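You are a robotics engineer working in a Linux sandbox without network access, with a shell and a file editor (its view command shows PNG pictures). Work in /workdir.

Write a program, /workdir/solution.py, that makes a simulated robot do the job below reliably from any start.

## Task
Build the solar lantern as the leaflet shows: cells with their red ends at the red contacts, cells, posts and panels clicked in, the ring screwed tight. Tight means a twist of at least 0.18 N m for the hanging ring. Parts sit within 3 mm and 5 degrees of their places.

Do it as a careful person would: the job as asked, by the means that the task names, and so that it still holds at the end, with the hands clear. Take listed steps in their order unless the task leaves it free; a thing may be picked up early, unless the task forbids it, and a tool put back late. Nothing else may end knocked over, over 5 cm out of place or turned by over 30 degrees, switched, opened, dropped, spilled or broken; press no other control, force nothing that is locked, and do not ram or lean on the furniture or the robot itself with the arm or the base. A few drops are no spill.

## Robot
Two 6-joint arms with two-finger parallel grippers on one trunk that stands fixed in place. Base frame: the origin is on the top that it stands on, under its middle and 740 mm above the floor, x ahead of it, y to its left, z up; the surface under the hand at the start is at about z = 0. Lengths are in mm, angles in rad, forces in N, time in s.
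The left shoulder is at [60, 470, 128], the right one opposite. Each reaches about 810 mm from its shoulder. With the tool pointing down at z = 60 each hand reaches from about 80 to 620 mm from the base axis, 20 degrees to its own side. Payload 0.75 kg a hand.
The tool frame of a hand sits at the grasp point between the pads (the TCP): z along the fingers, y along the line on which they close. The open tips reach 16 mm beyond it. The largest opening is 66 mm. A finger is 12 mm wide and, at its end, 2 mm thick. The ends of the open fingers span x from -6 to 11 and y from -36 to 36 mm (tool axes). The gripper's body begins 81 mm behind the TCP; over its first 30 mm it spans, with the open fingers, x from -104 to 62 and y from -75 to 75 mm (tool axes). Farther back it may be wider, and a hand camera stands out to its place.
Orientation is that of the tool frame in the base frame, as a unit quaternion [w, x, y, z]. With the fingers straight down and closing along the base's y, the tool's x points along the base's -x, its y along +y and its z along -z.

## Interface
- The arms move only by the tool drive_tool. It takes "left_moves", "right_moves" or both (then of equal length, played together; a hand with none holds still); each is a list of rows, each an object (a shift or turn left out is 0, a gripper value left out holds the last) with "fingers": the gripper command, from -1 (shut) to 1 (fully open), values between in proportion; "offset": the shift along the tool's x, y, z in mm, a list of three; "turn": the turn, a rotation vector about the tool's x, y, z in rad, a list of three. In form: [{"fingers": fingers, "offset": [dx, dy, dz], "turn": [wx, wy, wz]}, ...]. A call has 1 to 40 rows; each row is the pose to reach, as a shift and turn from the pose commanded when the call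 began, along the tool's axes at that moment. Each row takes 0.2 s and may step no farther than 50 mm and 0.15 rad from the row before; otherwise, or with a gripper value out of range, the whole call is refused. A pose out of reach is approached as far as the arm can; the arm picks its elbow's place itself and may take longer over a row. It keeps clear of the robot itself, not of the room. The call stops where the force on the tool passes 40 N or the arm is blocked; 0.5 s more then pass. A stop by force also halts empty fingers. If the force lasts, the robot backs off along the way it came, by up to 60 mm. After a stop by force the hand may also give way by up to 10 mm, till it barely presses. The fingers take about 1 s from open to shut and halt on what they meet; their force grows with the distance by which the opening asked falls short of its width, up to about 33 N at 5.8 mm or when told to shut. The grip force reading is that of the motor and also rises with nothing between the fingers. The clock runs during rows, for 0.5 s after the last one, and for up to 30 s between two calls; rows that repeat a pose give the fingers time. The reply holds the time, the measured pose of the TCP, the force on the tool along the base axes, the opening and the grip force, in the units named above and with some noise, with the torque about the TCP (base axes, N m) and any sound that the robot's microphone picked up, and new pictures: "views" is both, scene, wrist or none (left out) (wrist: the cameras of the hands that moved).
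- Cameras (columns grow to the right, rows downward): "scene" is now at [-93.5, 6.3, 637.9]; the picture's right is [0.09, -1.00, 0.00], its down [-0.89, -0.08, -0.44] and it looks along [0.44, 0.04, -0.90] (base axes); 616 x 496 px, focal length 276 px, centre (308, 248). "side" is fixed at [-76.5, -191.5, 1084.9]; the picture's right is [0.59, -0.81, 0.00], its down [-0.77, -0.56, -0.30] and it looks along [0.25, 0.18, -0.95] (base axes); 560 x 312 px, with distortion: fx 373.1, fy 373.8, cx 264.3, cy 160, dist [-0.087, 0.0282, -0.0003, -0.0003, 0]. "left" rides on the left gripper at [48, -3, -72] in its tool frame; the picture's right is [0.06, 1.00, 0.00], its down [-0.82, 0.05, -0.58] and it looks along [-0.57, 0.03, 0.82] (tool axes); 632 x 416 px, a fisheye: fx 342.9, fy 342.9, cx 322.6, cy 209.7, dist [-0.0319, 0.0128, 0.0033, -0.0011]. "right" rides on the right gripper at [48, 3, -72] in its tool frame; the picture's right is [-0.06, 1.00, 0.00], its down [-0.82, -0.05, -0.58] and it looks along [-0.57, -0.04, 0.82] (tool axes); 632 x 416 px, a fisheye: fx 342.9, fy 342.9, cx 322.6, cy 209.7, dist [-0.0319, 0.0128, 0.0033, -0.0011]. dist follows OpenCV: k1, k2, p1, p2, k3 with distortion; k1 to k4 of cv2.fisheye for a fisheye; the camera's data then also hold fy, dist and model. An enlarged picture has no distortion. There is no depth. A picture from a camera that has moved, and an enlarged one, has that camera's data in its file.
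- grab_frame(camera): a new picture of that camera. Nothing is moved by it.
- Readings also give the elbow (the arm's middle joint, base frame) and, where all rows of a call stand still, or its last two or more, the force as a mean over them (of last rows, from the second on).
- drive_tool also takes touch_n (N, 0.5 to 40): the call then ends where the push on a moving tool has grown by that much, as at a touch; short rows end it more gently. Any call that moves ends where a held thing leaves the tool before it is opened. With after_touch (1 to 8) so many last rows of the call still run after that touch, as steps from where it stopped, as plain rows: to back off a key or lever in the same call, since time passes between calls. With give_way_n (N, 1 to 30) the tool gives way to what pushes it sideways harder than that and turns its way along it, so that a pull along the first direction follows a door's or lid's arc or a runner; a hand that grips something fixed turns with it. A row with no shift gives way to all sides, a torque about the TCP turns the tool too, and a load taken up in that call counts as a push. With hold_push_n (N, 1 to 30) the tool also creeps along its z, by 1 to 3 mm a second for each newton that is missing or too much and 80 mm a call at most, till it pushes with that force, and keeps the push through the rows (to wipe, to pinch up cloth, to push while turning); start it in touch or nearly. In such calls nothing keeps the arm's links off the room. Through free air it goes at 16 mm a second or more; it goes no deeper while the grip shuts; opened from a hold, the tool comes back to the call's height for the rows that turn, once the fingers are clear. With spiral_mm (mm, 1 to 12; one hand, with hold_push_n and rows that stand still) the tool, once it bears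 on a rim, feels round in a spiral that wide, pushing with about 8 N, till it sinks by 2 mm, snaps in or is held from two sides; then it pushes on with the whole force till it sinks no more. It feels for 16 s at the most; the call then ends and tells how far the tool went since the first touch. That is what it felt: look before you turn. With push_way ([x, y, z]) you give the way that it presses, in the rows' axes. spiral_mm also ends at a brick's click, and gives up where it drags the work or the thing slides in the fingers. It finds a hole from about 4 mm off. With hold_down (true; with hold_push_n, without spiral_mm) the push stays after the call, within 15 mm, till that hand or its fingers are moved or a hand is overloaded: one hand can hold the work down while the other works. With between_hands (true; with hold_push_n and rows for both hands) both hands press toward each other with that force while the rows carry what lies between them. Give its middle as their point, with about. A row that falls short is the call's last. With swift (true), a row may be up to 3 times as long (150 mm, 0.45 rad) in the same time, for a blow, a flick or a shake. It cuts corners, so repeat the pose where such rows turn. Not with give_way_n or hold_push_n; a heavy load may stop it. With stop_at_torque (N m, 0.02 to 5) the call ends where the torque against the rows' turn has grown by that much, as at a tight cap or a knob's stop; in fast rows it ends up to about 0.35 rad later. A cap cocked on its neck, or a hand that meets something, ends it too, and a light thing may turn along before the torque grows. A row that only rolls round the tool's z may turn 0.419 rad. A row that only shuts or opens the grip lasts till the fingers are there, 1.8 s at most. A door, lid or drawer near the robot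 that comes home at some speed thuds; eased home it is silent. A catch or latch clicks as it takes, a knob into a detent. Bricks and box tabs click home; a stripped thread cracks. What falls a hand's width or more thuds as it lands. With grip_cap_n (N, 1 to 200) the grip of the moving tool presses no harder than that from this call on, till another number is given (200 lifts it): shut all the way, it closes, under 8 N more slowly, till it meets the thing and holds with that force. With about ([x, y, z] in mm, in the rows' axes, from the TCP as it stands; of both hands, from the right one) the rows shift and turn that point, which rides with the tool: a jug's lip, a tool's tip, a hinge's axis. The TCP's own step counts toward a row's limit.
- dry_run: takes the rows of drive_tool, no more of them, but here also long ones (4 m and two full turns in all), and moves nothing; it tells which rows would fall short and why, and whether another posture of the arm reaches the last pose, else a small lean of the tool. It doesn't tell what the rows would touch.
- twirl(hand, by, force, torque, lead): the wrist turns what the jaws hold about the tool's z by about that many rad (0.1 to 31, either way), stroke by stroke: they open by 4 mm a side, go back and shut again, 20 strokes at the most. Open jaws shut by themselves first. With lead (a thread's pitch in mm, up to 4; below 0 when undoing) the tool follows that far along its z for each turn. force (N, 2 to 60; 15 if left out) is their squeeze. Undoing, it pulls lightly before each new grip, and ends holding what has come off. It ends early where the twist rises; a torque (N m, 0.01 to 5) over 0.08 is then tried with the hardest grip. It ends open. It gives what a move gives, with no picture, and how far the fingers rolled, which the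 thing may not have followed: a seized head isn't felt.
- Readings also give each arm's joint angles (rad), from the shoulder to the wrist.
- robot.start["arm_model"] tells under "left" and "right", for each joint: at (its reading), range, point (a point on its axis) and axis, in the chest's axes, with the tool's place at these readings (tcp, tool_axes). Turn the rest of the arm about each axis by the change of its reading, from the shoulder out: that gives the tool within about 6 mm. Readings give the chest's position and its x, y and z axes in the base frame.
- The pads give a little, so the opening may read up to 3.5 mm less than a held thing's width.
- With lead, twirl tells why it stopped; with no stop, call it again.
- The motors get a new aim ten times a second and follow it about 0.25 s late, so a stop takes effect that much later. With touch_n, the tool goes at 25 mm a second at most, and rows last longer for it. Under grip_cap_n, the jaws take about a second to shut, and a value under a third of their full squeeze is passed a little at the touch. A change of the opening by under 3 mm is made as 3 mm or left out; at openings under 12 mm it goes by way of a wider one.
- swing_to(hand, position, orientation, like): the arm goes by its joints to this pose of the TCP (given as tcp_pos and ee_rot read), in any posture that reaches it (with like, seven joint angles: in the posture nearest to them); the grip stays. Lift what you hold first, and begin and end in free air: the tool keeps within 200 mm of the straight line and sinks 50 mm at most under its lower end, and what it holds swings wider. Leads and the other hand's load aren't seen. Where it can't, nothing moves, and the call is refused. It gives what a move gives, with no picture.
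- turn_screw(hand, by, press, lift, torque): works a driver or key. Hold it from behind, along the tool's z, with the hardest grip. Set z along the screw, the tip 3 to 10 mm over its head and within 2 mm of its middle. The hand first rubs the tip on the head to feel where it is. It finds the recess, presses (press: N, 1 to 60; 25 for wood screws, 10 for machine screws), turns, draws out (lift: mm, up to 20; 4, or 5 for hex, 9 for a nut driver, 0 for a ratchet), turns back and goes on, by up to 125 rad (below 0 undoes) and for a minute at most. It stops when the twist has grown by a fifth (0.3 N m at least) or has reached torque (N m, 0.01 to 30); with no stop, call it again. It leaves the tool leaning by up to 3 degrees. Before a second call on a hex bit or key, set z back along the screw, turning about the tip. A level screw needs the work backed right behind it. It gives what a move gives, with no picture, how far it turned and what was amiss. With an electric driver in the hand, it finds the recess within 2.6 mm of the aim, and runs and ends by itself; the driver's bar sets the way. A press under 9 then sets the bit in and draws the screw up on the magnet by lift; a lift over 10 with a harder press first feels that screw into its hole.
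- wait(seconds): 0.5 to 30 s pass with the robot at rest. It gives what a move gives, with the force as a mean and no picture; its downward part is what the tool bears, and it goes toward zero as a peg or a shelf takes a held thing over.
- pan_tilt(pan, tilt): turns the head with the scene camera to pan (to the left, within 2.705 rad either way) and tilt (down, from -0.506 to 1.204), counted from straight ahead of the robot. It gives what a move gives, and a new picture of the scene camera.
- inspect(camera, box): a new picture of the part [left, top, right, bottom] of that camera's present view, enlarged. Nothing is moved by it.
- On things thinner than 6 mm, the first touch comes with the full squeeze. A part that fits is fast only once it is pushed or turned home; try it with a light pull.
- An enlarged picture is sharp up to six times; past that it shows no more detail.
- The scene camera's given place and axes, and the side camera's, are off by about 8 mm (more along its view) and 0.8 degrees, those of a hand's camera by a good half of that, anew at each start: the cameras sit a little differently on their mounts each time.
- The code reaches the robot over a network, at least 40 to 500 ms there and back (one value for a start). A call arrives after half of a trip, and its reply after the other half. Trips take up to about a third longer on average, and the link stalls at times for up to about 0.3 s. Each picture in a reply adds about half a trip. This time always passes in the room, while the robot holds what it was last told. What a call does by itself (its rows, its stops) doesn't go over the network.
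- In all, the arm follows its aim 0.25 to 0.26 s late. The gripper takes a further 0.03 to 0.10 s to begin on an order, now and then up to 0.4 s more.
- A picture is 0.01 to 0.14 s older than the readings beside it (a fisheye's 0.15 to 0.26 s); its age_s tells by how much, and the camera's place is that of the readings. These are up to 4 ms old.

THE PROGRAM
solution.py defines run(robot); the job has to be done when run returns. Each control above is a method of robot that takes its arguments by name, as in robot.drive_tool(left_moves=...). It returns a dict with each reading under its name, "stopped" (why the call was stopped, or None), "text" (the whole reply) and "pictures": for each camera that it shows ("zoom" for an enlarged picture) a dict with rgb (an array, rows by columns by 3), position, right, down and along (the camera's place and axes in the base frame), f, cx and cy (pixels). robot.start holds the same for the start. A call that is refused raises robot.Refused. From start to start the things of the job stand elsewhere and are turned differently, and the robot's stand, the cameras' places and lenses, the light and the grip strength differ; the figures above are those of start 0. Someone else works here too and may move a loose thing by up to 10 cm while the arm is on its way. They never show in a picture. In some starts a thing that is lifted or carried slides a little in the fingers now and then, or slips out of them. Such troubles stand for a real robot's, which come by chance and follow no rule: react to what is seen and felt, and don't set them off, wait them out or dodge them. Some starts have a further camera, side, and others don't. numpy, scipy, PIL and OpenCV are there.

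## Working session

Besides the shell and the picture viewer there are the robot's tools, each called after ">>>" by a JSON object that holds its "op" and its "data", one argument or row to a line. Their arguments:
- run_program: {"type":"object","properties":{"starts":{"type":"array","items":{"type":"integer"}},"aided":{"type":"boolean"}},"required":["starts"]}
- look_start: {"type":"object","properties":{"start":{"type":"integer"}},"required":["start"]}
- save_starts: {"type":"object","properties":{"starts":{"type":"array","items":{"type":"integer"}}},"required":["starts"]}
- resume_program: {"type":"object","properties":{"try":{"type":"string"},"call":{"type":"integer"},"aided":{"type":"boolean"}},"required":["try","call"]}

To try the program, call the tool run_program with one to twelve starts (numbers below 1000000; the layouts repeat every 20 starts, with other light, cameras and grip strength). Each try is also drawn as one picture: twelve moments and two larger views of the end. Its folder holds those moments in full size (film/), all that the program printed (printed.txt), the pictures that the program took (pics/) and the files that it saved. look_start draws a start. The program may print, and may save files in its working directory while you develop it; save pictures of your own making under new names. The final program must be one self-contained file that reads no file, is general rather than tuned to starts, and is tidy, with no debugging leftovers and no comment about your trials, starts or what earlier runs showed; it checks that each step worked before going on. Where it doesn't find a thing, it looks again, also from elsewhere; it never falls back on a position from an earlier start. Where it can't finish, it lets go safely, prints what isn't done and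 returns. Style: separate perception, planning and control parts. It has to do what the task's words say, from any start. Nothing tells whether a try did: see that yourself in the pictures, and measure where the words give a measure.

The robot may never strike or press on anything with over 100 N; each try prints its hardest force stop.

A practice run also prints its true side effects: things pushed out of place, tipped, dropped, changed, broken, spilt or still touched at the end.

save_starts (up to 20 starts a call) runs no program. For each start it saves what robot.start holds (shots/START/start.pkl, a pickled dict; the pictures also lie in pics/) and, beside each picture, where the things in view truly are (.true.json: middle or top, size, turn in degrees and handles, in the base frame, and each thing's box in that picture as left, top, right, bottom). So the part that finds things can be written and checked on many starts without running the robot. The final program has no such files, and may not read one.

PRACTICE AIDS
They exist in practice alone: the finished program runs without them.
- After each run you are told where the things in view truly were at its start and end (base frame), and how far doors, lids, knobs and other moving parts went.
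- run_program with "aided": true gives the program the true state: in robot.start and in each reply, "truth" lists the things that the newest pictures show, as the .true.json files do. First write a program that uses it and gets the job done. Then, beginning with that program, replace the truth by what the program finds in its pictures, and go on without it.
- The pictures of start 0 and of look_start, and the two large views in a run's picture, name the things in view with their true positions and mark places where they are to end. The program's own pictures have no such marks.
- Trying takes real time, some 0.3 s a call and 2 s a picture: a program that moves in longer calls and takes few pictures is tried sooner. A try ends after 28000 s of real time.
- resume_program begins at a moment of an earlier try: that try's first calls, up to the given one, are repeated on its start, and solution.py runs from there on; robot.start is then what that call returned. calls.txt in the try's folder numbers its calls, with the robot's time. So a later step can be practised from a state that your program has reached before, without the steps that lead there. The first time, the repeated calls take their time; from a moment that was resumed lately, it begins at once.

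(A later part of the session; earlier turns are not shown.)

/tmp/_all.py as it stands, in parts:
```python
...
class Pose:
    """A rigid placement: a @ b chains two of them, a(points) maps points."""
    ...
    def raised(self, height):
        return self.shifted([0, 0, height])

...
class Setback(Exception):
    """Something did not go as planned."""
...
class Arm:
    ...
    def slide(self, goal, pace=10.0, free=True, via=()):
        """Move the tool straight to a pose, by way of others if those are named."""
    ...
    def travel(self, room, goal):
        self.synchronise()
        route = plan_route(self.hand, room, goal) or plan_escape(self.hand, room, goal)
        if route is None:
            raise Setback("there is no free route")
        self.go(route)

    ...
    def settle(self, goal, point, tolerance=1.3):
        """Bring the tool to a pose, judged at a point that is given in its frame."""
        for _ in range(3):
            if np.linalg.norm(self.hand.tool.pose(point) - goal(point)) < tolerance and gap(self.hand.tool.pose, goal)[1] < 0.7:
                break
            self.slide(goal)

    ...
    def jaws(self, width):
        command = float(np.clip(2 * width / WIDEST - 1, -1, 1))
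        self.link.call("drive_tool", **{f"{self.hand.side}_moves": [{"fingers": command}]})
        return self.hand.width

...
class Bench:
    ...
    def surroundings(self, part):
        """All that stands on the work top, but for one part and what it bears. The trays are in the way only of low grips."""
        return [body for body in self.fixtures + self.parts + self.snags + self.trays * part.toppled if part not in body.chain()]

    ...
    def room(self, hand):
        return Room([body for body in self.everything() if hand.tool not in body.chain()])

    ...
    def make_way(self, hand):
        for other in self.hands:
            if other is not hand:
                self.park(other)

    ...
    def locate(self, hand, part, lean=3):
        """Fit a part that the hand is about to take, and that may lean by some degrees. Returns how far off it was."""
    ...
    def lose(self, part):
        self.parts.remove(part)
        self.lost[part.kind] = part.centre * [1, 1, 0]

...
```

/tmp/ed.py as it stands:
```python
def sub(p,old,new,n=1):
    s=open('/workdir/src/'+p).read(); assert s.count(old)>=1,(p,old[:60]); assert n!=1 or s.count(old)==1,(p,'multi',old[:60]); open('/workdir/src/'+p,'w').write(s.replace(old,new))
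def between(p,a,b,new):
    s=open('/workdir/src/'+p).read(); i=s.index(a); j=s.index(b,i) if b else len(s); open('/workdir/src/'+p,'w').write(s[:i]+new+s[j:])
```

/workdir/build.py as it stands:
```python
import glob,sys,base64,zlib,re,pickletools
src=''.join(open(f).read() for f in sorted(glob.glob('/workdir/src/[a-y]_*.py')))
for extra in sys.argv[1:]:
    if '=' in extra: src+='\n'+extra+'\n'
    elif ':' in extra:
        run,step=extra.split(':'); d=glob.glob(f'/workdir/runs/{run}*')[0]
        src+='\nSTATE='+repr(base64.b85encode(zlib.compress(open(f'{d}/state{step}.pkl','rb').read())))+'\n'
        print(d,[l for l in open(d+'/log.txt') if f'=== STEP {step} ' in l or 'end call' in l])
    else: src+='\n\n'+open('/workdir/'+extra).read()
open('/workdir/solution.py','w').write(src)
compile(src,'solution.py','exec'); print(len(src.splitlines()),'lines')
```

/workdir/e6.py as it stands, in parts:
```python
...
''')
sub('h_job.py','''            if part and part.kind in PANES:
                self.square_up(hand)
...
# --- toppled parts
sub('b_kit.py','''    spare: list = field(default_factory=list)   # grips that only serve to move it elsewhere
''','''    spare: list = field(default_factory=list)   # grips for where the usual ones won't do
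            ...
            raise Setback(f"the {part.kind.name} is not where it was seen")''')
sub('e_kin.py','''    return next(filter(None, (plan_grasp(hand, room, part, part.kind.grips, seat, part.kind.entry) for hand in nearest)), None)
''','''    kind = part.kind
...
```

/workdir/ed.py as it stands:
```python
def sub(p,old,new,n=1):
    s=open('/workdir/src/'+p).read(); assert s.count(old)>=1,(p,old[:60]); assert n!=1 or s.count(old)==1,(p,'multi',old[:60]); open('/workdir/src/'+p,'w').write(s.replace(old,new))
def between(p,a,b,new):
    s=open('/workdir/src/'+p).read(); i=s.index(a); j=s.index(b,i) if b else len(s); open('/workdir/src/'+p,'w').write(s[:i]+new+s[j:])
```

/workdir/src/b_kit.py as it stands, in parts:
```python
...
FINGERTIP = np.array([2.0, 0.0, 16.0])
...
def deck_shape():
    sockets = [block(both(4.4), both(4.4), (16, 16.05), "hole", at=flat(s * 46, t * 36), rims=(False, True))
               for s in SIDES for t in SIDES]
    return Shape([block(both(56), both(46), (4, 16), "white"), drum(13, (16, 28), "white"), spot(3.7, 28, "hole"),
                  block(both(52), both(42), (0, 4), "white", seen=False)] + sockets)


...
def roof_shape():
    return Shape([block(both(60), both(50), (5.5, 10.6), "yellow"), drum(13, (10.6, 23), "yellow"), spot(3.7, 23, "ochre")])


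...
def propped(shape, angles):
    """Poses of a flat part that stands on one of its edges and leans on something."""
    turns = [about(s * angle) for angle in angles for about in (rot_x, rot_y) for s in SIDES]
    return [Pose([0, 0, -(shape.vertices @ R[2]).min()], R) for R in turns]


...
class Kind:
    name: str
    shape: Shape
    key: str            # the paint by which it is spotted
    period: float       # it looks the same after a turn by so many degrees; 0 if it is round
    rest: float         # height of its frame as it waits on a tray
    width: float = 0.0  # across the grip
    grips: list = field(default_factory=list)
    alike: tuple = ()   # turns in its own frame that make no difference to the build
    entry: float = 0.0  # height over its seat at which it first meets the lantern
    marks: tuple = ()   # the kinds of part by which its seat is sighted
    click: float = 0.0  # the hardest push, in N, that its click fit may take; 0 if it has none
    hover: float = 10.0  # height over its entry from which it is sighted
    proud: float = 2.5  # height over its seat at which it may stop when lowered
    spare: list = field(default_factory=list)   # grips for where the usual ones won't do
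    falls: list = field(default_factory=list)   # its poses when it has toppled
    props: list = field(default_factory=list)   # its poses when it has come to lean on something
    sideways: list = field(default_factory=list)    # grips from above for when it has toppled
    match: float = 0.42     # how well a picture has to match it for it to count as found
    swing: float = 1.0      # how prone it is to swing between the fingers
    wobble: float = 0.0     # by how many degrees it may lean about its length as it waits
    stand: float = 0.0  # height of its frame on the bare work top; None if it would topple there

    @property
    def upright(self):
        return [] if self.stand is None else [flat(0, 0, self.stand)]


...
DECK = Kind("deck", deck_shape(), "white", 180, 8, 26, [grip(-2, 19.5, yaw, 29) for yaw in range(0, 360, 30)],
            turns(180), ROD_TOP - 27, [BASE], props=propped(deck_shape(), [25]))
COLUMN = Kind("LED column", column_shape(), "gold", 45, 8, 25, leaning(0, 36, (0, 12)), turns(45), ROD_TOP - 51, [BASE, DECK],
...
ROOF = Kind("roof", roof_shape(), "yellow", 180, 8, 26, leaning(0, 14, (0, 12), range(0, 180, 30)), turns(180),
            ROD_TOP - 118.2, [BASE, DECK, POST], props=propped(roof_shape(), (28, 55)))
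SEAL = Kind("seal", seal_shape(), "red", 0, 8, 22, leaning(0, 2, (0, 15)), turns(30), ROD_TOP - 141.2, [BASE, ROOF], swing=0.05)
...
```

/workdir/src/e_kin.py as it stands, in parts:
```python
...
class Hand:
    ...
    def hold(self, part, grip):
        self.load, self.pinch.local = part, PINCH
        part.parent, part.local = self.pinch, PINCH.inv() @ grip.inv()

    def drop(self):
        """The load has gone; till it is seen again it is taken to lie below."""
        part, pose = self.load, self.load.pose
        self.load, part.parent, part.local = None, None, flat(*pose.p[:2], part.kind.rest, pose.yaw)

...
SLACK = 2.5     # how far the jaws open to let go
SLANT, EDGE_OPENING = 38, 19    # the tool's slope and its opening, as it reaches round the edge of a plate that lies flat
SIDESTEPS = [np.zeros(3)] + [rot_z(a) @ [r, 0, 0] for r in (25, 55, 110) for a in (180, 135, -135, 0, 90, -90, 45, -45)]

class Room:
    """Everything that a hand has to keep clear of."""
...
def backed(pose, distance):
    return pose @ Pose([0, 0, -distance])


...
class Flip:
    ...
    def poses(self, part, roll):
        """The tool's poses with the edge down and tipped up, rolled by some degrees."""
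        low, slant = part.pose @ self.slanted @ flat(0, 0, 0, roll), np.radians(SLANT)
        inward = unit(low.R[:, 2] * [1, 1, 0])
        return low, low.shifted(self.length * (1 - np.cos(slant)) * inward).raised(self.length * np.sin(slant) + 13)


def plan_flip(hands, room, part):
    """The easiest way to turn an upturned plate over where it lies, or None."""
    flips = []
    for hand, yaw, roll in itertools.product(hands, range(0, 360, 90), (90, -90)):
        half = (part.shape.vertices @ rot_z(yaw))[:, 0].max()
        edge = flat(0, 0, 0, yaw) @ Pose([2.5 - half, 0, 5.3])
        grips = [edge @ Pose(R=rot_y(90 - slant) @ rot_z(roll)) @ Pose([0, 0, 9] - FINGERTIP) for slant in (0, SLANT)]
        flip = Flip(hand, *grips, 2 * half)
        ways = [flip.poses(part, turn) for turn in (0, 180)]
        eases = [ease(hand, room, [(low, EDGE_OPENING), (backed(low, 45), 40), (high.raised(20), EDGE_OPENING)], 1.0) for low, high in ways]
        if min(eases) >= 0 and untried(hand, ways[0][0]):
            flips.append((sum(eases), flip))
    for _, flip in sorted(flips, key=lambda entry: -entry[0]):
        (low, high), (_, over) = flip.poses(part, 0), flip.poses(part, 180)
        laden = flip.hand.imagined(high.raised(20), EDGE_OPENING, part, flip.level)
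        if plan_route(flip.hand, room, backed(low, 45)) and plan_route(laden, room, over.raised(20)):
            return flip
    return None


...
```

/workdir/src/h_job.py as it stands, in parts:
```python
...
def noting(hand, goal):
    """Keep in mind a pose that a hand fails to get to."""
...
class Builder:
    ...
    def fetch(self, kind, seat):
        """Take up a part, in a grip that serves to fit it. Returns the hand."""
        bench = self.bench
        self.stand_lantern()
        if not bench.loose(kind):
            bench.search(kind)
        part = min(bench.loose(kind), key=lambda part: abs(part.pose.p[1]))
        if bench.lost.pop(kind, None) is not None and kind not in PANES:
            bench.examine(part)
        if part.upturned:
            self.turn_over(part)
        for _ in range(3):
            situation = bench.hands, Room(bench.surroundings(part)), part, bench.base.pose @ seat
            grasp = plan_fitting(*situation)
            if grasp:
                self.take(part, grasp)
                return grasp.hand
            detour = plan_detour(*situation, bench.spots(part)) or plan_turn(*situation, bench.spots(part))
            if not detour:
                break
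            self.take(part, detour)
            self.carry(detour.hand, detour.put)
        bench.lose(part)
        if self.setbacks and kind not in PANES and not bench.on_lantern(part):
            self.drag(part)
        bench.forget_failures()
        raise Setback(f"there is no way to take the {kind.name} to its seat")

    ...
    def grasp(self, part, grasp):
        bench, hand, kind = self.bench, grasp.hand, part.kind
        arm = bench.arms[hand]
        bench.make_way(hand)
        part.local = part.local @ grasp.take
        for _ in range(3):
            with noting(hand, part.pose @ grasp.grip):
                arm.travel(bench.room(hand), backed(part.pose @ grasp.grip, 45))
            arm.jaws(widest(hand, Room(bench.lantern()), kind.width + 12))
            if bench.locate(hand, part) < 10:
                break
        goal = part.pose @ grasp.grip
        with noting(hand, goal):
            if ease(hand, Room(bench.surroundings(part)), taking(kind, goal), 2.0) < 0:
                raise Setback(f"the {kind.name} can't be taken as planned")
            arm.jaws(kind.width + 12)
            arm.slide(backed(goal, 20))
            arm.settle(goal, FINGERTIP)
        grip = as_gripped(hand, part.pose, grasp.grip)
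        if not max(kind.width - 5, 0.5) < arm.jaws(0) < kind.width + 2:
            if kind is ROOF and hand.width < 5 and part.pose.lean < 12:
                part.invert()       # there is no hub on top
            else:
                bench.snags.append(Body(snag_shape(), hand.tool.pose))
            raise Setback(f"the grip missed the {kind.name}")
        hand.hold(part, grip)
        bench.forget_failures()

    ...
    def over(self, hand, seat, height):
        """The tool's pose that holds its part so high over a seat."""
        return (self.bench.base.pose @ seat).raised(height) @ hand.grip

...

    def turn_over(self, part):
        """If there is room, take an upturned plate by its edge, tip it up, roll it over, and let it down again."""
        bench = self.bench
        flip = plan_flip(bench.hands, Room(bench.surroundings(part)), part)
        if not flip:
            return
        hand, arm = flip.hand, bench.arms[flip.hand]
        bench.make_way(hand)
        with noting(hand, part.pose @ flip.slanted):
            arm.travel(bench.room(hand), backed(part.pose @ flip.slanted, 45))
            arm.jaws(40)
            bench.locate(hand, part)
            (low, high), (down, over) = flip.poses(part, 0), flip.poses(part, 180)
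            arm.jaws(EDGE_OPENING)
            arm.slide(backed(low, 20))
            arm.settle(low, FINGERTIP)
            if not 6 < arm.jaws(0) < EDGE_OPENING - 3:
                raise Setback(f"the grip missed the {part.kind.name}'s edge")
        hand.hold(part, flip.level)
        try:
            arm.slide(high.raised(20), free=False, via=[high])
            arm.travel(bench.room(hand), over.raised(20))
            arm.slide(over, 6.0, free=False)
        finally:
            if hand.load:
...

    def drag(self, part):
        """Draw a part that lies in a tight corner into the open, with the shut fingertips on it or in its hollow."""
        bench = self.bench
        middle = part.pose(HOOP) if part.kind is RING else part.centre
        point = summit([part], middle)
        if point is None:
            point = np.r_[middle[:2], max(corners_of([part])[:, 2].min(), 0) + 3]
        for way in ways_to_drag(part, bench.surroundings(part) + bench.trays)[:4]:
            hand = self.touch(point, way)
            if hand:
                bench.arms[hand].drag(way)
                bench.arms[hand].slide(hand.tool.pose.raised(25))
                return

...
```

```bash
cd /workdir && cat > /tmp/p.py <<'E'
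from ed import *
sub('b_kit.py','''   # its poses when it has come to lean on something
''','''   # its poses when it has come to lean on something
    rim: tuple = None       # for a plate that lies upside down: at what height, and how wide, the jaws reach round its edge
''')
sub('b_kit.py','props=propped(deck_shape(), [25]))','props=propped(deck_shape(), [25]), rim=(6.0, 32))')
sub('b_kit.py','props=propped(roof_shape(), (28, 55)))','props=propped(roof_shape(), (28, 55)), rim=(5.3, 19))')
sub('e_kin.py','''SLANT, EDGE_OPENING = 38, 19    # the tool's slope and its opening, as it reaches round the edge of a plate that lies flat
''','''SLANT = 38      # the tool's slope as it reaches round the edge of a plate that lies flat
''')
sub('e_kin.py','''    flips = []
''','''    flips, (height, opening) = [], part.kind.rim
''')
sub('e_kin.py','Pose([2.5 - half, 0, 5.3])','Pose([2.5 - half, 0, height])')
sub('e_kin.py','[(low, EDGE_OPENING), (backed(low, 45), 40), (high.raised(20), EDGE_OPENING)]','[(low, opening), (backed(low, 45), 40), (high.raised(20), opening)]')
sub('e_kin.py','high.raised(20), EDGE_OPENING, part','high.raised(20), opening, part')
sub('h_job.py','hand, arm = flip.hand, bench.arms[flip.hand]','hand, arm, opening = flip.hand, bench.arms[flip.hand], part.kind.rim[1]')
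sub('h_job.py','arm.jaws(EDGE_OPENING)','arm.jaws(opening)')
sub('h_job.py','< EDGE_OPENING - 3','< opening - 3')
sub('h_job.py','''                arm.jaws(40)
                hand.drop()''','''                arm.jaws(opening + 21)
                hand.drop()''')
sub('h_job.py','if kind is ROOF and hand.width < 5','if kind.rim and hand.width < 5')
E
PYTHONPATH=. python3 /tmp/p.py && grep -n EDGE_OPENING src/*; python3 build.py z_dev.py x_job.py x_near.py STOP=3 "DROPS=(2,)" "NEAR=(70,125)" 057_start145:2
```

```text
/workdir/runs/057_start145 ['[177 345s] === STEP 2 call 177 real 620 setbacks 0\n', '[1021 1665s] end call 1021 real 1932\n']
3030 lines
```

>>> {"op": "resume_program", "data": {
  "try": "057_start145",
  "call": 177,
  "aided": true
}}

```text
start 145: the program ran to its end; ended at 498 s after 80 calls; force stops 0; side effects: none; picture: runs/074_start145/film.png
truly, at the start (base frame, mm): lantern base middle [196.0, 21.0, 80.0], turned -101.0 degrees; lantern deck middle [105.0, -210.0, 22.0], turned -90.0 degrees; led column middle [255.0, -330.0, 36.0], turned -90.0 degrees; mirror cone middle [195.0, -330.0, 15.0], turned -90.0 degrees; wide frosted pane middle [220.0, 337.0, 50.0], turned -91.0 degrees; narrow frosted pane middle [218.0, 227.0, 50.0], turned -91.0 degrees; wide frosted pane middle [280.0, 336.0, 50.0], turned -91.0 degrees; narrow frosted pane middle [278.0, 226.0, 50.0], turned -91.0 degrees; lantern roof middle [230.0, -210.0, 20.0], turned -90.0 degrees; red seal middle [130.0, -330.0, 12.0], turned -90.0 degrees; lantern cell middle [58.0, 341.0, 20.0], turned -91.0 degrees; lantern cell middle [56.0, 231.0, 20.0], turned -91.0 degrees; corner post middle [139.0, 359.0, 55.0], turned -91.0 degrees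; corner post middle [138.0, 309.0, 55.0], turned -91.0 degrees; corner post middle [137.0, 259.0, 55.0], turned -91.0 degrees; corner post middle [136.0, 209.0, 55.0], turned -91.0 degrees
truly, at the end (base frame, mm): lantern base middle [197.0, 22.0, 80.0], turned -101.0 degrees; lantern deck middle [198.0, 22.0, 38.0], turned 79.0 degrees; led column middle [255.0, -330.0, 36.0], turned -90.0 degrees; mirror cone middle [195.0, -330.0, 15.0], turned -90.0 degrees; wide frosted pane middle [220.0, 337.0, 50.0], turned -91.0 degrees; narrow frosted pane middle [218.0, 227.0, 50.0], turned -91.0 degrees; wide frosted pane middle [280.0, 336.0, 50.0], turned -91.0 degrees; narrow frosted pane middle [278.0, 226.0, 50.0], turned -91.0 degrees; lantern roof middle [230.0, -210.0, 20.0], turned -90.0 degrees; red seal middle [130.0, -330.0, 12.0], turned -90.0 degrees; lantern cell middle [177.0, 26.0, 16.0], turned -101.0 degrees; lantern cell middle [219.0, 18.0, 15.0], turned -101.0 degrees; corner post middle [139.0, 359.0, 55.0], turned -91.0 degrees; corner post middle [138.0, 309.0, 55.0], turned -91.0 degrees; corner post middle [137.0, 259.0, 55.0], turned -91.0 degrees; corner post middle [136.0, 209.0, 55.0], turned -91.0 degrees
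Step 3: the deck slipped out of the fingers.
done 3 unheard 0
```

```bash
cd /workdir; for r in 074; do grep -h "DROP\|LANDED\|found\|! fetch\|! insert" runs/${r}*/log.txt | cut -c1-200; grep -v confirm runs/${r}*/log.txt | sed -n '/> turn_over/,/> recover/p' | cut -c1-200; echo; done
```

```text
[192 378s]    DROP deck 79 (178.0,-56.3,165.8 y-101.2 l0.3)
[194 380s]   ! insert the deck slipped out of the fingers
[201 386s]   found 1 of 1 [6, 7, 8, 9] deck(188.0,-61.5,18.5 y76.2 l20.3)
[202 386s]  LANDED [([185.0, -65.0, 31.0], -103.0, 20, [-2.0, 65.0])] seen ['(188.0,-61.5,18.5 y76.2 l20.3)']
```

```bash
cd /workdir && python3 build.py z_dev.py x_job.py x_near.py STOP=3 "DROPS=(2,)" "NEAR=(92,135)" PATIENCE=6 057_start145:2
```

```text
/workdir/runs/057_start145 ['[177 345s] === STEP 2 call 177 real 620 setbacks 0\n', '[1021 1665s] end call 1021 real 1932\n']
3032 lines
```

>>> {"op": "resume_program", "data": {
  "try": "057_start145",
  "call": 177,
  "aided": true
}}

```text
start 145: the program ran to its end; ended at 497 s after 80 calls; force stops 0; side effects: none; picture: runs/075_start145/film.png
truly, at the start (base frame, mm): lantern base middle [196.0, 21.0, 80.0], turned -101.0 degrees; lantern deck middle [105.0, -210.0, 22.0], turned -90.0 degrees; led column middle [255.0, -330.0, 36.0], turned -90.0 degrees; mirror cone middle [195.0, -330.0, 15.0], turned -90.0 degrees; wide frosted pane middle [220.0, 337.0, 50.0], turned -91.0 degrees; narrow frosted pane middle [218.0, 227.0, 50.0], turned -91.0 degrees; wide frosted pane middle [280.0, 336.0, 50.0], turned -91.0 degrees; narrow frosted pane middle [278.0, 226.0, 50.0], turned -91.0 degrees; lantern roof middle [230.0, -210.0, 20.0], turned -90.0 degrees; red seal middle [130.0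, -330.0, 12.0], turned -90.0 degrees; lantern cell middle [58.0, 341.0, 20.0], turned -91.0 degrees; lantern cell middle [56.0, 231.0, 20.0], turned -91.0 degrees; corner post middle [139.0, 359.0, 55.0], turned -91.0 degrees; corner post middle [138.0, 309.0, 55.0], turned -91.0 degrees; corner post middle [137.0, 259.0, 55.0], turned -91.0 degrees; corner post middle [136.0, 209.0, 55.0], turned -91.0 degrees
truly, at the end (base frame, mm): lantern base middle [197.0, 22.0, 80.0], turned -101.0 degrees; lantern deck middle [198.0, 21.0, 38.0], turned 79.0 degrees; led column middle [255.0, -330.0, 36.0], turned -90.0 degrees; mirror cone middle [195.0, -330.0, 15.0], turned -90.0 degrees; wide frosted pane middle [220.0, 337.0, 50.0], turned -91.0 degrees; narrow frosted pane middle [218.0, 227.0, 50.0], turned -91.0 degrees; wide frosted pane middle [280.0, 336.0, 50.0], turned -91.0 degrees; narrow frosted pane middle [278.0, 226.0, 50.0], turned -91.0 degrees; lantern roof middle [230.0, -210.0, 20.0], turned -90.0 degrees; red seal middle [130.0, -330.0, 12.0], turned -90.0 degrees; lantern cell middle [177.0, 25.0, 16.0], turned -101.0 degrees; lantern cell middle [218.0, 17.0, 15.0], turned -101.0 degrees; corner post middle [139.0, 359.0, 55.0], turned -91.0 degrees; corner post middle [138.0, 309.0, 55.0], turned -91.0 degrees; corner post middle [137.0, 259.0, 55.0], turned -91.0 degrees; corner post middle [136.0, 209.0, 55.0], turned -91.0 degrees
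Step 3: the deck slipped out of the fingers.
done 3 unheard 0
```

```bash
cd /workdir; for r in 075; do grep -h "DROP\|LANDED\|found\|! fetch\|! insert" runs/${r}*/log.txt | cut -c1-200; grep -v confirm runs/${r}*/log.txt | sed -n '/> turn_over/,/> recover/p' | cut -c1-200; echo; done
```

```text
[192 378s]    DROP deck 94 (173.0,-70.2,167.4 y-101.2 l0.4)
[194 380s]   ! insert the deck slipped out of the fingers
[201 386s]   found 1 of 1 [6, 7, 8, 9] deck(189.4,-62.7,17.2 y75.5 l19.9)
[202 386s]  LANDED [([186.0, -66.0, 31.0], -104.0, 20, [-2.0, 64.0])] seen ['(189.4,-62.7,17.2 y75.5 l19.9)']
```

```bash
cd /workdir && cat > /tmp/p.py <<'E'
from ed import *
s=open('src/h_job.py').read()
a=s.index('    def turn_over'); b=s.index('    def drag')
s=s[:a]+'''    def turn_over(self, part, flip):
        """Take an upturned plate by its edge, tip it up, roll it over, and let it down again."""
        bench, hand, opening = self.bench, flip.hand, part.kind.rim[1]
        arm = bench.arms[hand]
        bench.make_way(hand)
        with noting(hand, part.pose @ flip.slanted):
            arm.travel(bench.room(hand), backed(part.pose @ flip.slanted, 45))
            arm.jaws(40)
            bench.locate(hand, part)
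            bench.lose(part)    # whatever comes of this, it has to be found anew
            (low, high), (down, over) = flip.poses(part, 0), flip.poses(part, 180)
            arm.jaws(opening)
            arm.slide(backed(low, 20))
            arm.settle(low, FINGERTIP)
            if not 6 < arm.jaws(0) < opening - 3:
                raise Setback(f"the grip missed the {part.kind.name}'s edge")
        hand.hold(part, flip.level)
        try:
            arm.slide(high.raised(20), free=False, via=[high])
            arm.travel(bench.room(hand), over.raised(20))
            arm.slide(over, 6.0, free=False)
        finally:
            hand.load = None
            arm.jaws(opening + 21)
        arm.slide(down.raised(10), 6.0, free=False)
        arm.slide(backed(down.raised(10), 40))

'''+s[b:]
open('src/h_job.py','w').write(s)
sub('h_job.py','''        if part.upturned:
            self.turn_over(part)
''','''        flip = part.upturned and plan_flip(bench.hands, Room(bench.surroundings(part)), part)
        if flip:
            self.turn_over(part, flip)
            raise Setback(f"the {kind.name} had to be turned over")
''')
E
PYTHONPATH=. python3 /tmp/p.py && python3 build.py z_dev.py x_job.py x_near.py STOP=3 "DROPS=(2,)" "NEAR=(25,45)" PATIENCE=6 057_start145:2
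```

```text
/workdir/runs/057_start145 ['[177 345s] === STEP 2 call 177 real 620 setbacks 0\n', '[1021 1665s] end call 1021 real 1932\n']
3029 lines
```

>>> {"op": "resume_program", "data": {
  "try": "057_start145",
  "call": 177,
  "aided": true
}}

```text
start 145: the program ran to its end; ended at 925 s after 120 calls; force stops 0; side effects: none; picture: runs/076_start145/film.png
truly, at the start (base frame, mm): lantern base middle [196.0, 21.0, 80.0], turned -101.0 degrees; lantern deck middle [105.0, -210.0, 22.0], turned -90.0 degrees; led column middle [255.0, -330.0, 36.0], turned -90.0 degrees; mirror cone middle [195.0, -330.0, 15.0], turned -90.0 degrees; wide frosted pane middle [220.0, 337.0, 50.0], turned -91.0 degrees; narrow frosted pane middle [218.0, 227.0, 50.0], turned -91.0 degrees; wide frosted pane middle [280.0, 336.0, 50.0], turned -91.0 degrees; narrow frosted pane middle [278.0, 226.0, 50.0], turned -91.0 degrees; lantern roof middle [230.0, -210.0, 20.0], turned -90.0 degrees; red seal middle [130.0, -330.0, 12.0], turned -90.0 degrees; lantern cell middle [58.0, 341.0, 20.0], turned -91.0 degrees; lantern cell middle [56.0, 231.0, 20.0], turned -91.0 degrees; corner post middle [139.0, 359.0, 55.0], turned -91.0 degrees; corner post middle [138.0, 309.0, 55.0], turned -91.0 degrees; corner post middle [137.0, 259.0, 55.0], turned -91.0 degrees; corner post middle [136.0, 209.0, 55.0], turned -91.0 degrees
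truly, at the end (base frame, mm): lantern base middle [197.0, 22.0, 80.0], turned -101.0 degrees; lantern deck middle [193.0, 7.0, 112.0], turned -41.0 degrees; led column middle [255.0, -330.0, 36.0], turned -90.0 degrees; mirror cone middle [195.0, -330.0, 15.0], turned -90.0 degrees; wide frosted pane middle [220.0, 337.0, 50.0], turned -91.0 degrees; narrow frosted pane middle [218.0, 227.0, 50.0], turned -91.0 degrees; wide frosted pane middle [280.0, 336.0, 50.0], turned -91.0 degrees; narrow frosted pane middle [278.0, 226.0, 50.0], turned -91.0 degrees; lantern roof middle [230.0, -210.0, 20.0], turned -90.0 degrees; red seal middle [130.0, -330.0, 12.0], turned -90.0 degrees; lantern cell middle [177.0, 25.0, 16.0], turned -101.0 degrees; lantern cell middle [218.0, 17.0, 15.0], turned -101.0 degrees; corner post middle [139.0, 359.0, 55.0], turned -91.0 degrees; corner post middle [138.0, 309.0, 55.0], turned -91.0 degrees; corner post middle [137.0, 259.0, 55.0], turned -91.0 degrees; corner post middle [136.0, 209.0, 55.0], turned -91.0 degrees
Step 3: the deck slipped out of the fingers.
Step 3: the deck is not where it was seen.
Step 3: the deck is not where it was seen.
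Step 3: the deck is not where it was seen.
Step 3: the deck is not where it was seen.
Step 3: the deck is not where it was seen.
done 2 unheard 0
```

```bash
cd /workdir; for r in 076; do grep -h "DROP\|LANDED\|found\|! fetch\|! insert" runs/${r}*/log.txt | cut -c1-200; grep -v confirm runs/${r}*/log.txt | sed -n '/> turn_over/,/> recover/p' | cut -c1-200; echo; done
```

```text
[192 378s]    DROP deck 45 (188.0,-23.5,167.2 y-101.6 l0.3)
[194 380s]   ! insert the deck slipped out of the fingers
[201 386s]   found 0 of 1 [6, 7, 8, 9] 
[202 386s]  LANDED [([193.0, 7.0, 112.0], -41.0, 88, [52.0, 171.0])] seen []
[206 429s]    found 1 of 1 [10] deck(225.0,258.3,23.3 y-9.9 l27.5)
[212 460s]   ! fetch the deck is not where it was seen
[219 464s]   found 0 of 1 [14, 15, 16, 17] 
[223 504s]    found 0 of 1 [18] 
[227 539s]    found 0 of 1 [19] 
[231 575s]    found 0 of 1 [20] 
[235 611s]    found 1 of 1 [21] deck(108.2,-4.1,25.5 y-71.4 l31.7)
[241 640s]   ! fetch the deck is not where it was seen
[248 647s]   found 0 of 1 [25, 26, 27, 28] 
[252 689s]    found 1 of 1 [29] deck(-47.3,321.7,11.8 y0.6 l33.3)
[258 719s]   ! fetch the deck is not where it was seen
[265 726s]   found 0 of 1 [33, 34, 35, 36] 
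[269 767s]    found 1 of 1 [37] deck(-38.6,177.7,22.8 y-72.9 l39.9)
[274 803s]   ! fetch the deck is not where it was seen
[281 810s]   found 0 of 1 [41, 42, 43, 44] 
[285 852s]    found 0 of 1 [45] 
[289 887s]    found 1 of 1 [46] deck(101.1,-55.7,22.6 y10.1 l30.0)
[295 918s]   ! fetch the deck is not where it was seen
```

```bash
cd /workdir && python3 build.py z_dev.py x_job.py x_near.py STOP=14 "NEAR=(75,125)" PATIENCE=5 057_start145:13
```

```text
/workdir/runs/057_start145 ['[629 1012s] === STEP 13 call 629 real 1223 setbacks 0\n', '[1021 1665s] end call 1021 real 1932\n']
3027 lines
```

>>> {"op": "resume_program", "data": {
  "try": "057_start145",
  "call": 629,
  "aided": true
}}

```text
start 145: the program ran to its end; ended at 1231 s after 118 calls; force stops 0; side effects: none; picture: runs/077_start145/film.png
truly, at the start (base frame, mm): lantern base middle [196.0, 21.0, 80.0], turned -101.0 degrees; lantern deck middle [105.0, -210.0, 22.0], turned -90.0 degrees; led column middle [255.0, -330.0, 36.0], turned -90.0 degrees; mirror cone middle [195.0, -330.0, 15.0], turned -90.0 degrees; wide frosted pane middle [220.0, 337.0, 50.0], turned -91.0 degrees; narrow frosted pane middle [218.0, 227.0, 50.0], turned -91.0 degrees; wide frosted pane middle [280.0, 336.0, 50.0], turned -91.0 degrees; narrow frosted pane middle [278.0, 226.0, 50.0], turned -91.0 degrees; lantern roof middle [230.0, -210.0, 20.0], turned -90.0 degrees; red seal middle [130.0, -330.0, 12.0], turned -90.0 degrees; lantern cell middle [58.0, 341.0, 20.0], turned -91.0 degrees; lantern cell middle [56.0, 231.0, 20.0], turned -91.0 degrees; corner post middle [139.0, 359.0, 55.0], turned -91.0 degrees; corner post middle [138.0, 309.0, 55.0], turned -91.0 degrees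; corner post middle [137.0, 259.0, 55.0], turned -91.0 degrees; corner post middle [136.0, 209.0, 55.0], turned -91.0 degrees
truly, at the end (base frame, mm): lantern base middle [196.0, 22.0, 80.0], turned -101.0 degrees; lantern deck middle [197.0, 21.0, 38.0], turned -101.0 degrees; led column middle [197.0, 22.0, 80.0], turned 79.0 degrees; mirror cone middle [197.0, 21.0, 115.0], turned 141.0 degrees; wide frosted pane middle [162.0, 28.0, 82.0], turned -101.0 degrees; narrow frosted pane middle [206.0, 66.0, 82.0], turned -11.0 degrees; wide frosted pane middle [233.0, 15.0, 82.0], turned -101.0 degrees; narrow frosted pane middle [188.0, -24.0, 82.0], turned -11.0 degrees; lantern roof middle [198.0, 22.0, 131.0], turned -101.0 degrees; red seal middle [130.0, -330.0, 12.0], turned -90.0 degrees; corner post middle [171.0, 73.0, 78.0], turned -101.0 degrees; corner post middle [241.0, 60.0, 78.0], turned -101.0 degrees; corner post middle [153.0, -17.0, 78.0], turned -12.0 degrees; corner post middle [224.0, -31.0, 78.0], turned -11.0 degrees; hanging ring middle [75.0, -330.0, 34.0], turned -90.0 degrees; solar panel middle [22.0, -192.0, 19.0], turned -90.0 degrees
Step 14: the roof slipped out of the fingers.
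Step 14: the grip missed the roof.
Step 14: the roof had to be turned over.
done 14 unheard 0
```

```bash
cd /workdir; for r in 077; do grep -h "DROP\|LANDED\|found\|! fetch\|! insert" runs/${r}*/log.txt | cut -c1-200; grep -v confirm runs/${r}*/log.txt | sed -n '/> turn_over/,/> recover/p' | cut -c1-200; echo; done; diff -ru src_bak_059 src | grep '^[+-]' | cut -c1-170
```

```text
[644 1040s]    DROP roof 87 (232.7,-63.2,168.6 y-97.1 l0.7)
[646 1043s]   ! insert the roof slipped out of the fingers
[653 1048s]   found 1 of 1 [6, 7, 8, 9] roof(217.0,-191.4,25.8 y48.5 l1.3)
[654 1048s]  LANDED [([223.0, -192.0, 20.0], 49.0, 180, [8.0, 31.0])] seen ['(217.0,-191.4,25.8 y48.5 l1.3)']
[668 1092s]   ! fetch the grip missed the roof
[675 1100s]   found 0 of 0 [15, 16, 17] 
[691 1142s]   ! fetch the roof had to be turned over
[698 1146s]   found 1 of 1 [21, 22, 23, 24] roof(242.5,-232.0,8.9 y47.8 l0.3)
[675 1100s]   > turn_over roof Flip
[676 1110s]    < travel Room (288.3,-253.2,58.8 y48.3 l128.3)  miss [-0.51 -0.18  0.64][ 0.1  0.4 -0.3] F[ 0.7 -0.6  2.5] w6.0
[677 1111s]    > locate right roof
[680 1112s]     track roof [18, 19] 0.73/293 0.97/334 | 0.95/398 0.01/4 | 0.66/264 0.97/332 | 0.73/292 0.38/130  => 4.1 -2.3 -0.6 |0.2 -0.0 -0.0
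[680 1112s]    < locate 4.72 
[682 1116s]    < slide (272.6,-244.7,44.2 y48.3 l128.5)  miss [-0.08 -0.36  0.28][0.13 0.2  0.18] F[ 3.1 -0.5  3.9] w19.0
[683 1118s]    < slide (260.9,-234.3,31.8 y48.3 l128.5)  miss [-0.5  -0.56 -0.04][0.25 0.25 0.17] F[2.8 0.6 2.8] w19.0
[685 1123s]    < slide (245.1,-220.2,126.3 y48.3 l128.5)  miss [-2.85 -1.31 -0.52][-0.65  0.42  0.39] F[-0.7 -0.2 -6.4] w10.9
[687 1132s]    < travel Room (245.1,-220.2,126.3 y-131.7 l128.5)  miss [ 1.41  0.11 -0.67][ 0.04 -0.12 -0.34] F[-3.4 -1.6 -1. ] w10.9
[688 1134s]    < slide (245.1,-220.2,106.3 y-131.7 l128.5) 6.00  miss [-0.7   0.44  2.32][ 0.29 -0.1  -0.09] F[ 2.7 -0.7  4. ] w10.9
[690 1140s]    < slide (260.9,-234.3,41.8 y-131.7 l128.5) 6.00  miss [-1.2  -0.98  0.33][-0.13 -0.19  0.3 ] F[-5.2 -2.1  2.5] w40.0
[691 1142s]    < slide (284.3,-255.1,66.7 y-131.7 l128.5)  miss [-2.03 -0.25 -0.09][-0.25  0.54  0.42] F[-1.7  0.2 -5.2] w40.0
[691 1142s]   ! fetch the roof had to be turned over
[691 1142s]  ! install the roof had to be turned over
[691 1142s] === STEP 13r3 call 691
[691 1142s] > recover

--- src_bak_059/b_kit.py	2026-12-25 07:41:24.653376148 +0000
+++ src/b_kit.py	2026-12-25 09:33:21.992571924 +0000
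+def propped(shape, angles):
+    """Poses of a flat part that stands on one of its edges and leans on something."""
+    turns = [about(s * angle) for angle in angles for about in (rot_x, rot_y) for s in SIDES]
+    return [Pose([0, 0, -(shape.vertices @ R[2]).min()], R) for R in turns]
+
+
+    props: list = field(default_factory=list)   # its poses when it has come to lean on something
+    rim: tuple = None       # for a plate that lies upside down: at what height, and how wide, the jaws reach round its edge
-            turns(180), ROD_TOP - 27, [BASE])
+            turns(180), ROD_TOP - 27, [BASE], props=propped(deck_shape(), [25]), rim=(6.0, 32))
-            ROD_TOP - 118.2, [BASE, DECK, POST])
+            ROD_TOP - 118.2, [BASE, DECK, POST], props=propped(roof_shape(), (28, 55)), rim=(5.3, 19))
--- src_bak_059/d_find.py	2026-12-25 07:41:24.653187968 +0000
+++ src/d_find.py	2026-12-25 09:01:22.838825064 +0000
+    upturned = False
+
+    @property
+    def leaning(self):
+        return bool(self.pose.lean > 12 and self.kind.props and not self.upturned)
+
+    def invert(self):
+        """Take a plate to lie upside down, with its outline where it was seen."""
+        plate = Pose(self.shape.solids[0].vertices.mean(0))
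+        self.local, self.upturned = self.local @ plate @ Pose(R=rot_x(180)) @ plate.inv(), True
+
-def overlap(a, b):
-    return min(one.shape.clearance(one.pose.inv()(two.pose(two.shape.skin))).min() for one, two in ((a, b), (b, a))) < 2
+def touching(a, b, within=2):
+    return min(one.shape.clearance(one.pose.inv()(two.pose(two.shape.skin))).min() for one, two in ((a, b), (b, a))) < within
+    if part.leaning and not any(touching(part, body, 8) for body in others):
+        return 0.7 * match      # with nothing to lean on, it is more likely a flat one, seen in false perspective
-        return not any(overlap(part, other) for other in found + leaflets + twins)
+        return not any(touching(part, other) for other in found + leaflets + twins)
-                 for rest in [flat(0, 0, kind.rest)] + [fall.raised(TRAY_TOP / 2) for fall in kind.falls if astray]
+                 for rest in [flat(0, 0, kind.rest)] + [fall.raised(TRAY_TOP / 2) for fall in kind.falls + kind.props if astray]
--- src_bak_059/e_kin.py	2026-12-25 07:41:24.653331758 +0000
+++ src/e_kin.py	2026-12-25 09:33:21.993138904 +0000
+SLANT = 38      # the tool's slope as it reaches round the edge of a plate that lies flat
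-    """The tool's poses that lift a part. One that lies under the rim of the arm's foot is tipped up and drawn out first."""
+    """The tool's poses that lift a part.
+
+    One that leans on something is drawn away from it; one that lies under the rim of the arm's foot is tipped up and drawn out."""
+    if part.leaning:
+        return [tool.shifted(20 * part.pose.R[:, 2]).raised(5)]
+@dataclass
+class Flip:
+    """A grip on the edge of a plate that lies upside down. The fingers slant down to it, and tip it up as they rise."""
+    hand: Hand
+    level: Pose     # the tool in the part's frame, once the plate is tipped up
+    slanted: Pose   # and before
+    length: float   # from that edge to the other
+
+    def poses(self, part, roll):
+        """The tool's poses with the edge down and tipped up, rolled by some degrees."""
+        low, slant = part.pose @ self.slanted @ flat(0, 0, 0, roll), np.radians(SLANT)
+        inward = unit(low.R[:, 2] * [1, 1, 0])
+        return low, low.shifted(self.length * (1 - np.cos(slant)) * inward).raised(self.length * np.sin(slant) + 13)
+
+
+def plan_flip(hands, room, part):
+    """The easiest way to turn an upturned plate over where it lies, or None."""
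+    flips, (height, opening) = [], part.kind.rim
+    for hand, yaw, roll in itertools.product(hands, range(0, 360, 90), (90, -90)):
+        half = (part.shape.vertices @ rot_z(yaw))[:, 0].max()
+        edge = flat(0, 0, 0, yaw) @ Pose([2.5 - half, 0, height])
+        grips = [edge @ Pose(R=rot_y(90 - slant) @ rot_z(roll)) @ Pose([0, 0, 9] - FINGERTIP) for slant in (0, SLANT)]
+        flip = Flip(hand, *grips, 2 * half)
+        ways = [flip.poses(part, turn) for turn in (0, 180)]
+        eases = [ease(hand, room, [(low, opening), (backed(low, 45), 40), (high.raised(20), opening)], 1.0) for low, high in ways]
+        if min(eases) >= 0 and untried(hand, ways[0][0]):
+            flips.append((sum(eases), flip))
+    for _, flip in sorted(flips, key=lambda entry: -entry[0]):
+        (low, high), (_, over) = flip.poses(part, 0), flip.poses(part, 180)
+        laden = flip.hand.imagined(high.raised(20), opening, part, flip.level)
+        if plan_route(flip.hand, room, backed(low, 45)) and plan_route(laden, room, over.raised(20)):
+            return flip
+    return None
+
+
--- src_bak_059/f_arm.py	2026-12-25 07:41:24.653086258 +0000
+++ src/f_arm.py	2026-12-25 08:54:59.402941059 +0000
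-            if load and ("left the tool" in stopped or self.hand.width < max(load.kind.width - 5.5, 0.5)):
+            if load and ("left the tool" in stopped or self.hand.width < max(0 if load.upturned else load.kind.width - 5.5, 0.5)):
--- src_bak_059/g_bench.py	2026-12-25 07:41:24.653266428 +0000
+++ src/g_bench.py	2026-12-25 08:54:59.403408909 +0000
-        if part.toppled:
+        if part.leaning or part.toppled and not part.upturned:
+            # From afar, it is hard to tell one end from the other, or the length from the breadth.
-            same, turned = (Part(part.kind, middle @ flat(0, 0, 0, yaw) @ middle.inv() @ part.pose) for yaw in (0, 180))
+            rival = part.pose @ flat(0, 0, 0, 90) if part.leaning else middle @ flat(0, 0, 0, 180) @ middle.inv() @ part.pose
+            same, turned = Part(part.kind, part.pose), Part(part.kind, rival)
--- src_bak_059/h_job.py	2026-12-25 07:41:24.653112428 +0000
+++ src/h_job.py	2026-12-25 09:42:42.160535045 +0000
+        flip = part.upturned and plan_flip(bench.hands, Room(bench.surroundings(part)), part)
+        if flip:
+            self.turn_over(part, flip)
+            raise Setback(f"the {kind.name} had to be turned over")
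-            bench.snags.append(Body(snag_shape(), hand.tool.pose))
+            if kind.rim and hand.width < 5 and part.pose.lean < 12:
+                part.invert()       # there is no hub on top
+            else:
+                bench.snags.append(Body(snag_shape(), hand.tool.pose))
+    def turn_over(self, part, flip):
+        """Take an upturned plate by its edge, tip it up, roll it over, and let it down again."""
+        bench, hand, opening = self.bench, flip.hand, part.kind.rim[1]
+        arm = bench.arms[hand]
+        bench.make_way(hand)
+        with noting(hand, part.pose @ flip.slanted):
+            arm.travel(bench.room(hand), backed(part.pose @ flip.slanted, 45))
+            arm.jaws(40)
+            bench.locate(hand, part)
+            bench.lose(part)    # whatever comes of this, it has to be found anew
+            (low, high), (down, over) = flip.poses(part, 0), flip.poses(part, 180)
+            arm.jaws(opening)
+            arm.slide(backed(low, 20))
+            arm.settle(low, FINGERTIP)
+            if not 6 < arm.jaws(0) < opening - 3:
+                raise Setback(f"the grip missed the {part.kind.name}'s edge")
+        hand.hold(part, flip.level)
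+        try:
+            arm.slide(high.raised(20), free=False, via=[high])
+            arm.travel(bench.room(hand), over.raised(20))
+            arm.slide(over, 6.0, free=False)
+        finally:
+            hand.load = None
+            arm.jaws(opening + 21)
+        arm.slide(down.raised(10), 6.0, free=False)
+        arm.slide(backed(down.raised(10), 40))
+
```

```bash
cd /workdir && cat > /tmp/p.py <<'E'
from ed import *
sub('g_bench.py','if part.leaning or part.toppled and not part.upturned:','if part.leaning or part.toppled:')
E
PYTHONPATH=. python3 /tmp/p.py && python3 build.py && python3 -m py_compile solution.py && (python3 -m pyflakes solution.py 2>&1 | head); grep -n "open(\|LOG\|DEV\|truth\|pickle" solution.py | head; head -30 solution.py; awk 'length>135' solution.py | wc -l; rm -rf src_bak_078; cp -r src src_bak_078; cp solution.py solution_078.py
```

```text
2804 lines
python3.13: No module named pyflakes
import contextlib
import copy
import itertools
from dataclasses import dataclass, field

import cv2
import numpy as np
from scipy.ndimage import maximum_filter1d
from scipy.optimize import least_squares
from scipy.spatial.transform import Rotation

# ---------------------------------------------------------------- geometry


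def rot(vector):
    return cv2.Rodrigues(np.array(vector, float))[0]


def rot_x(degrees):
    return rot([np.radians(degrees), 0, 0])


def rot_y(degrees):
    return rot([0, np.radians(degrees), 0])


def rot_z(degrees):
    return rot([0, 0, np.radians(degrees)])


3
```

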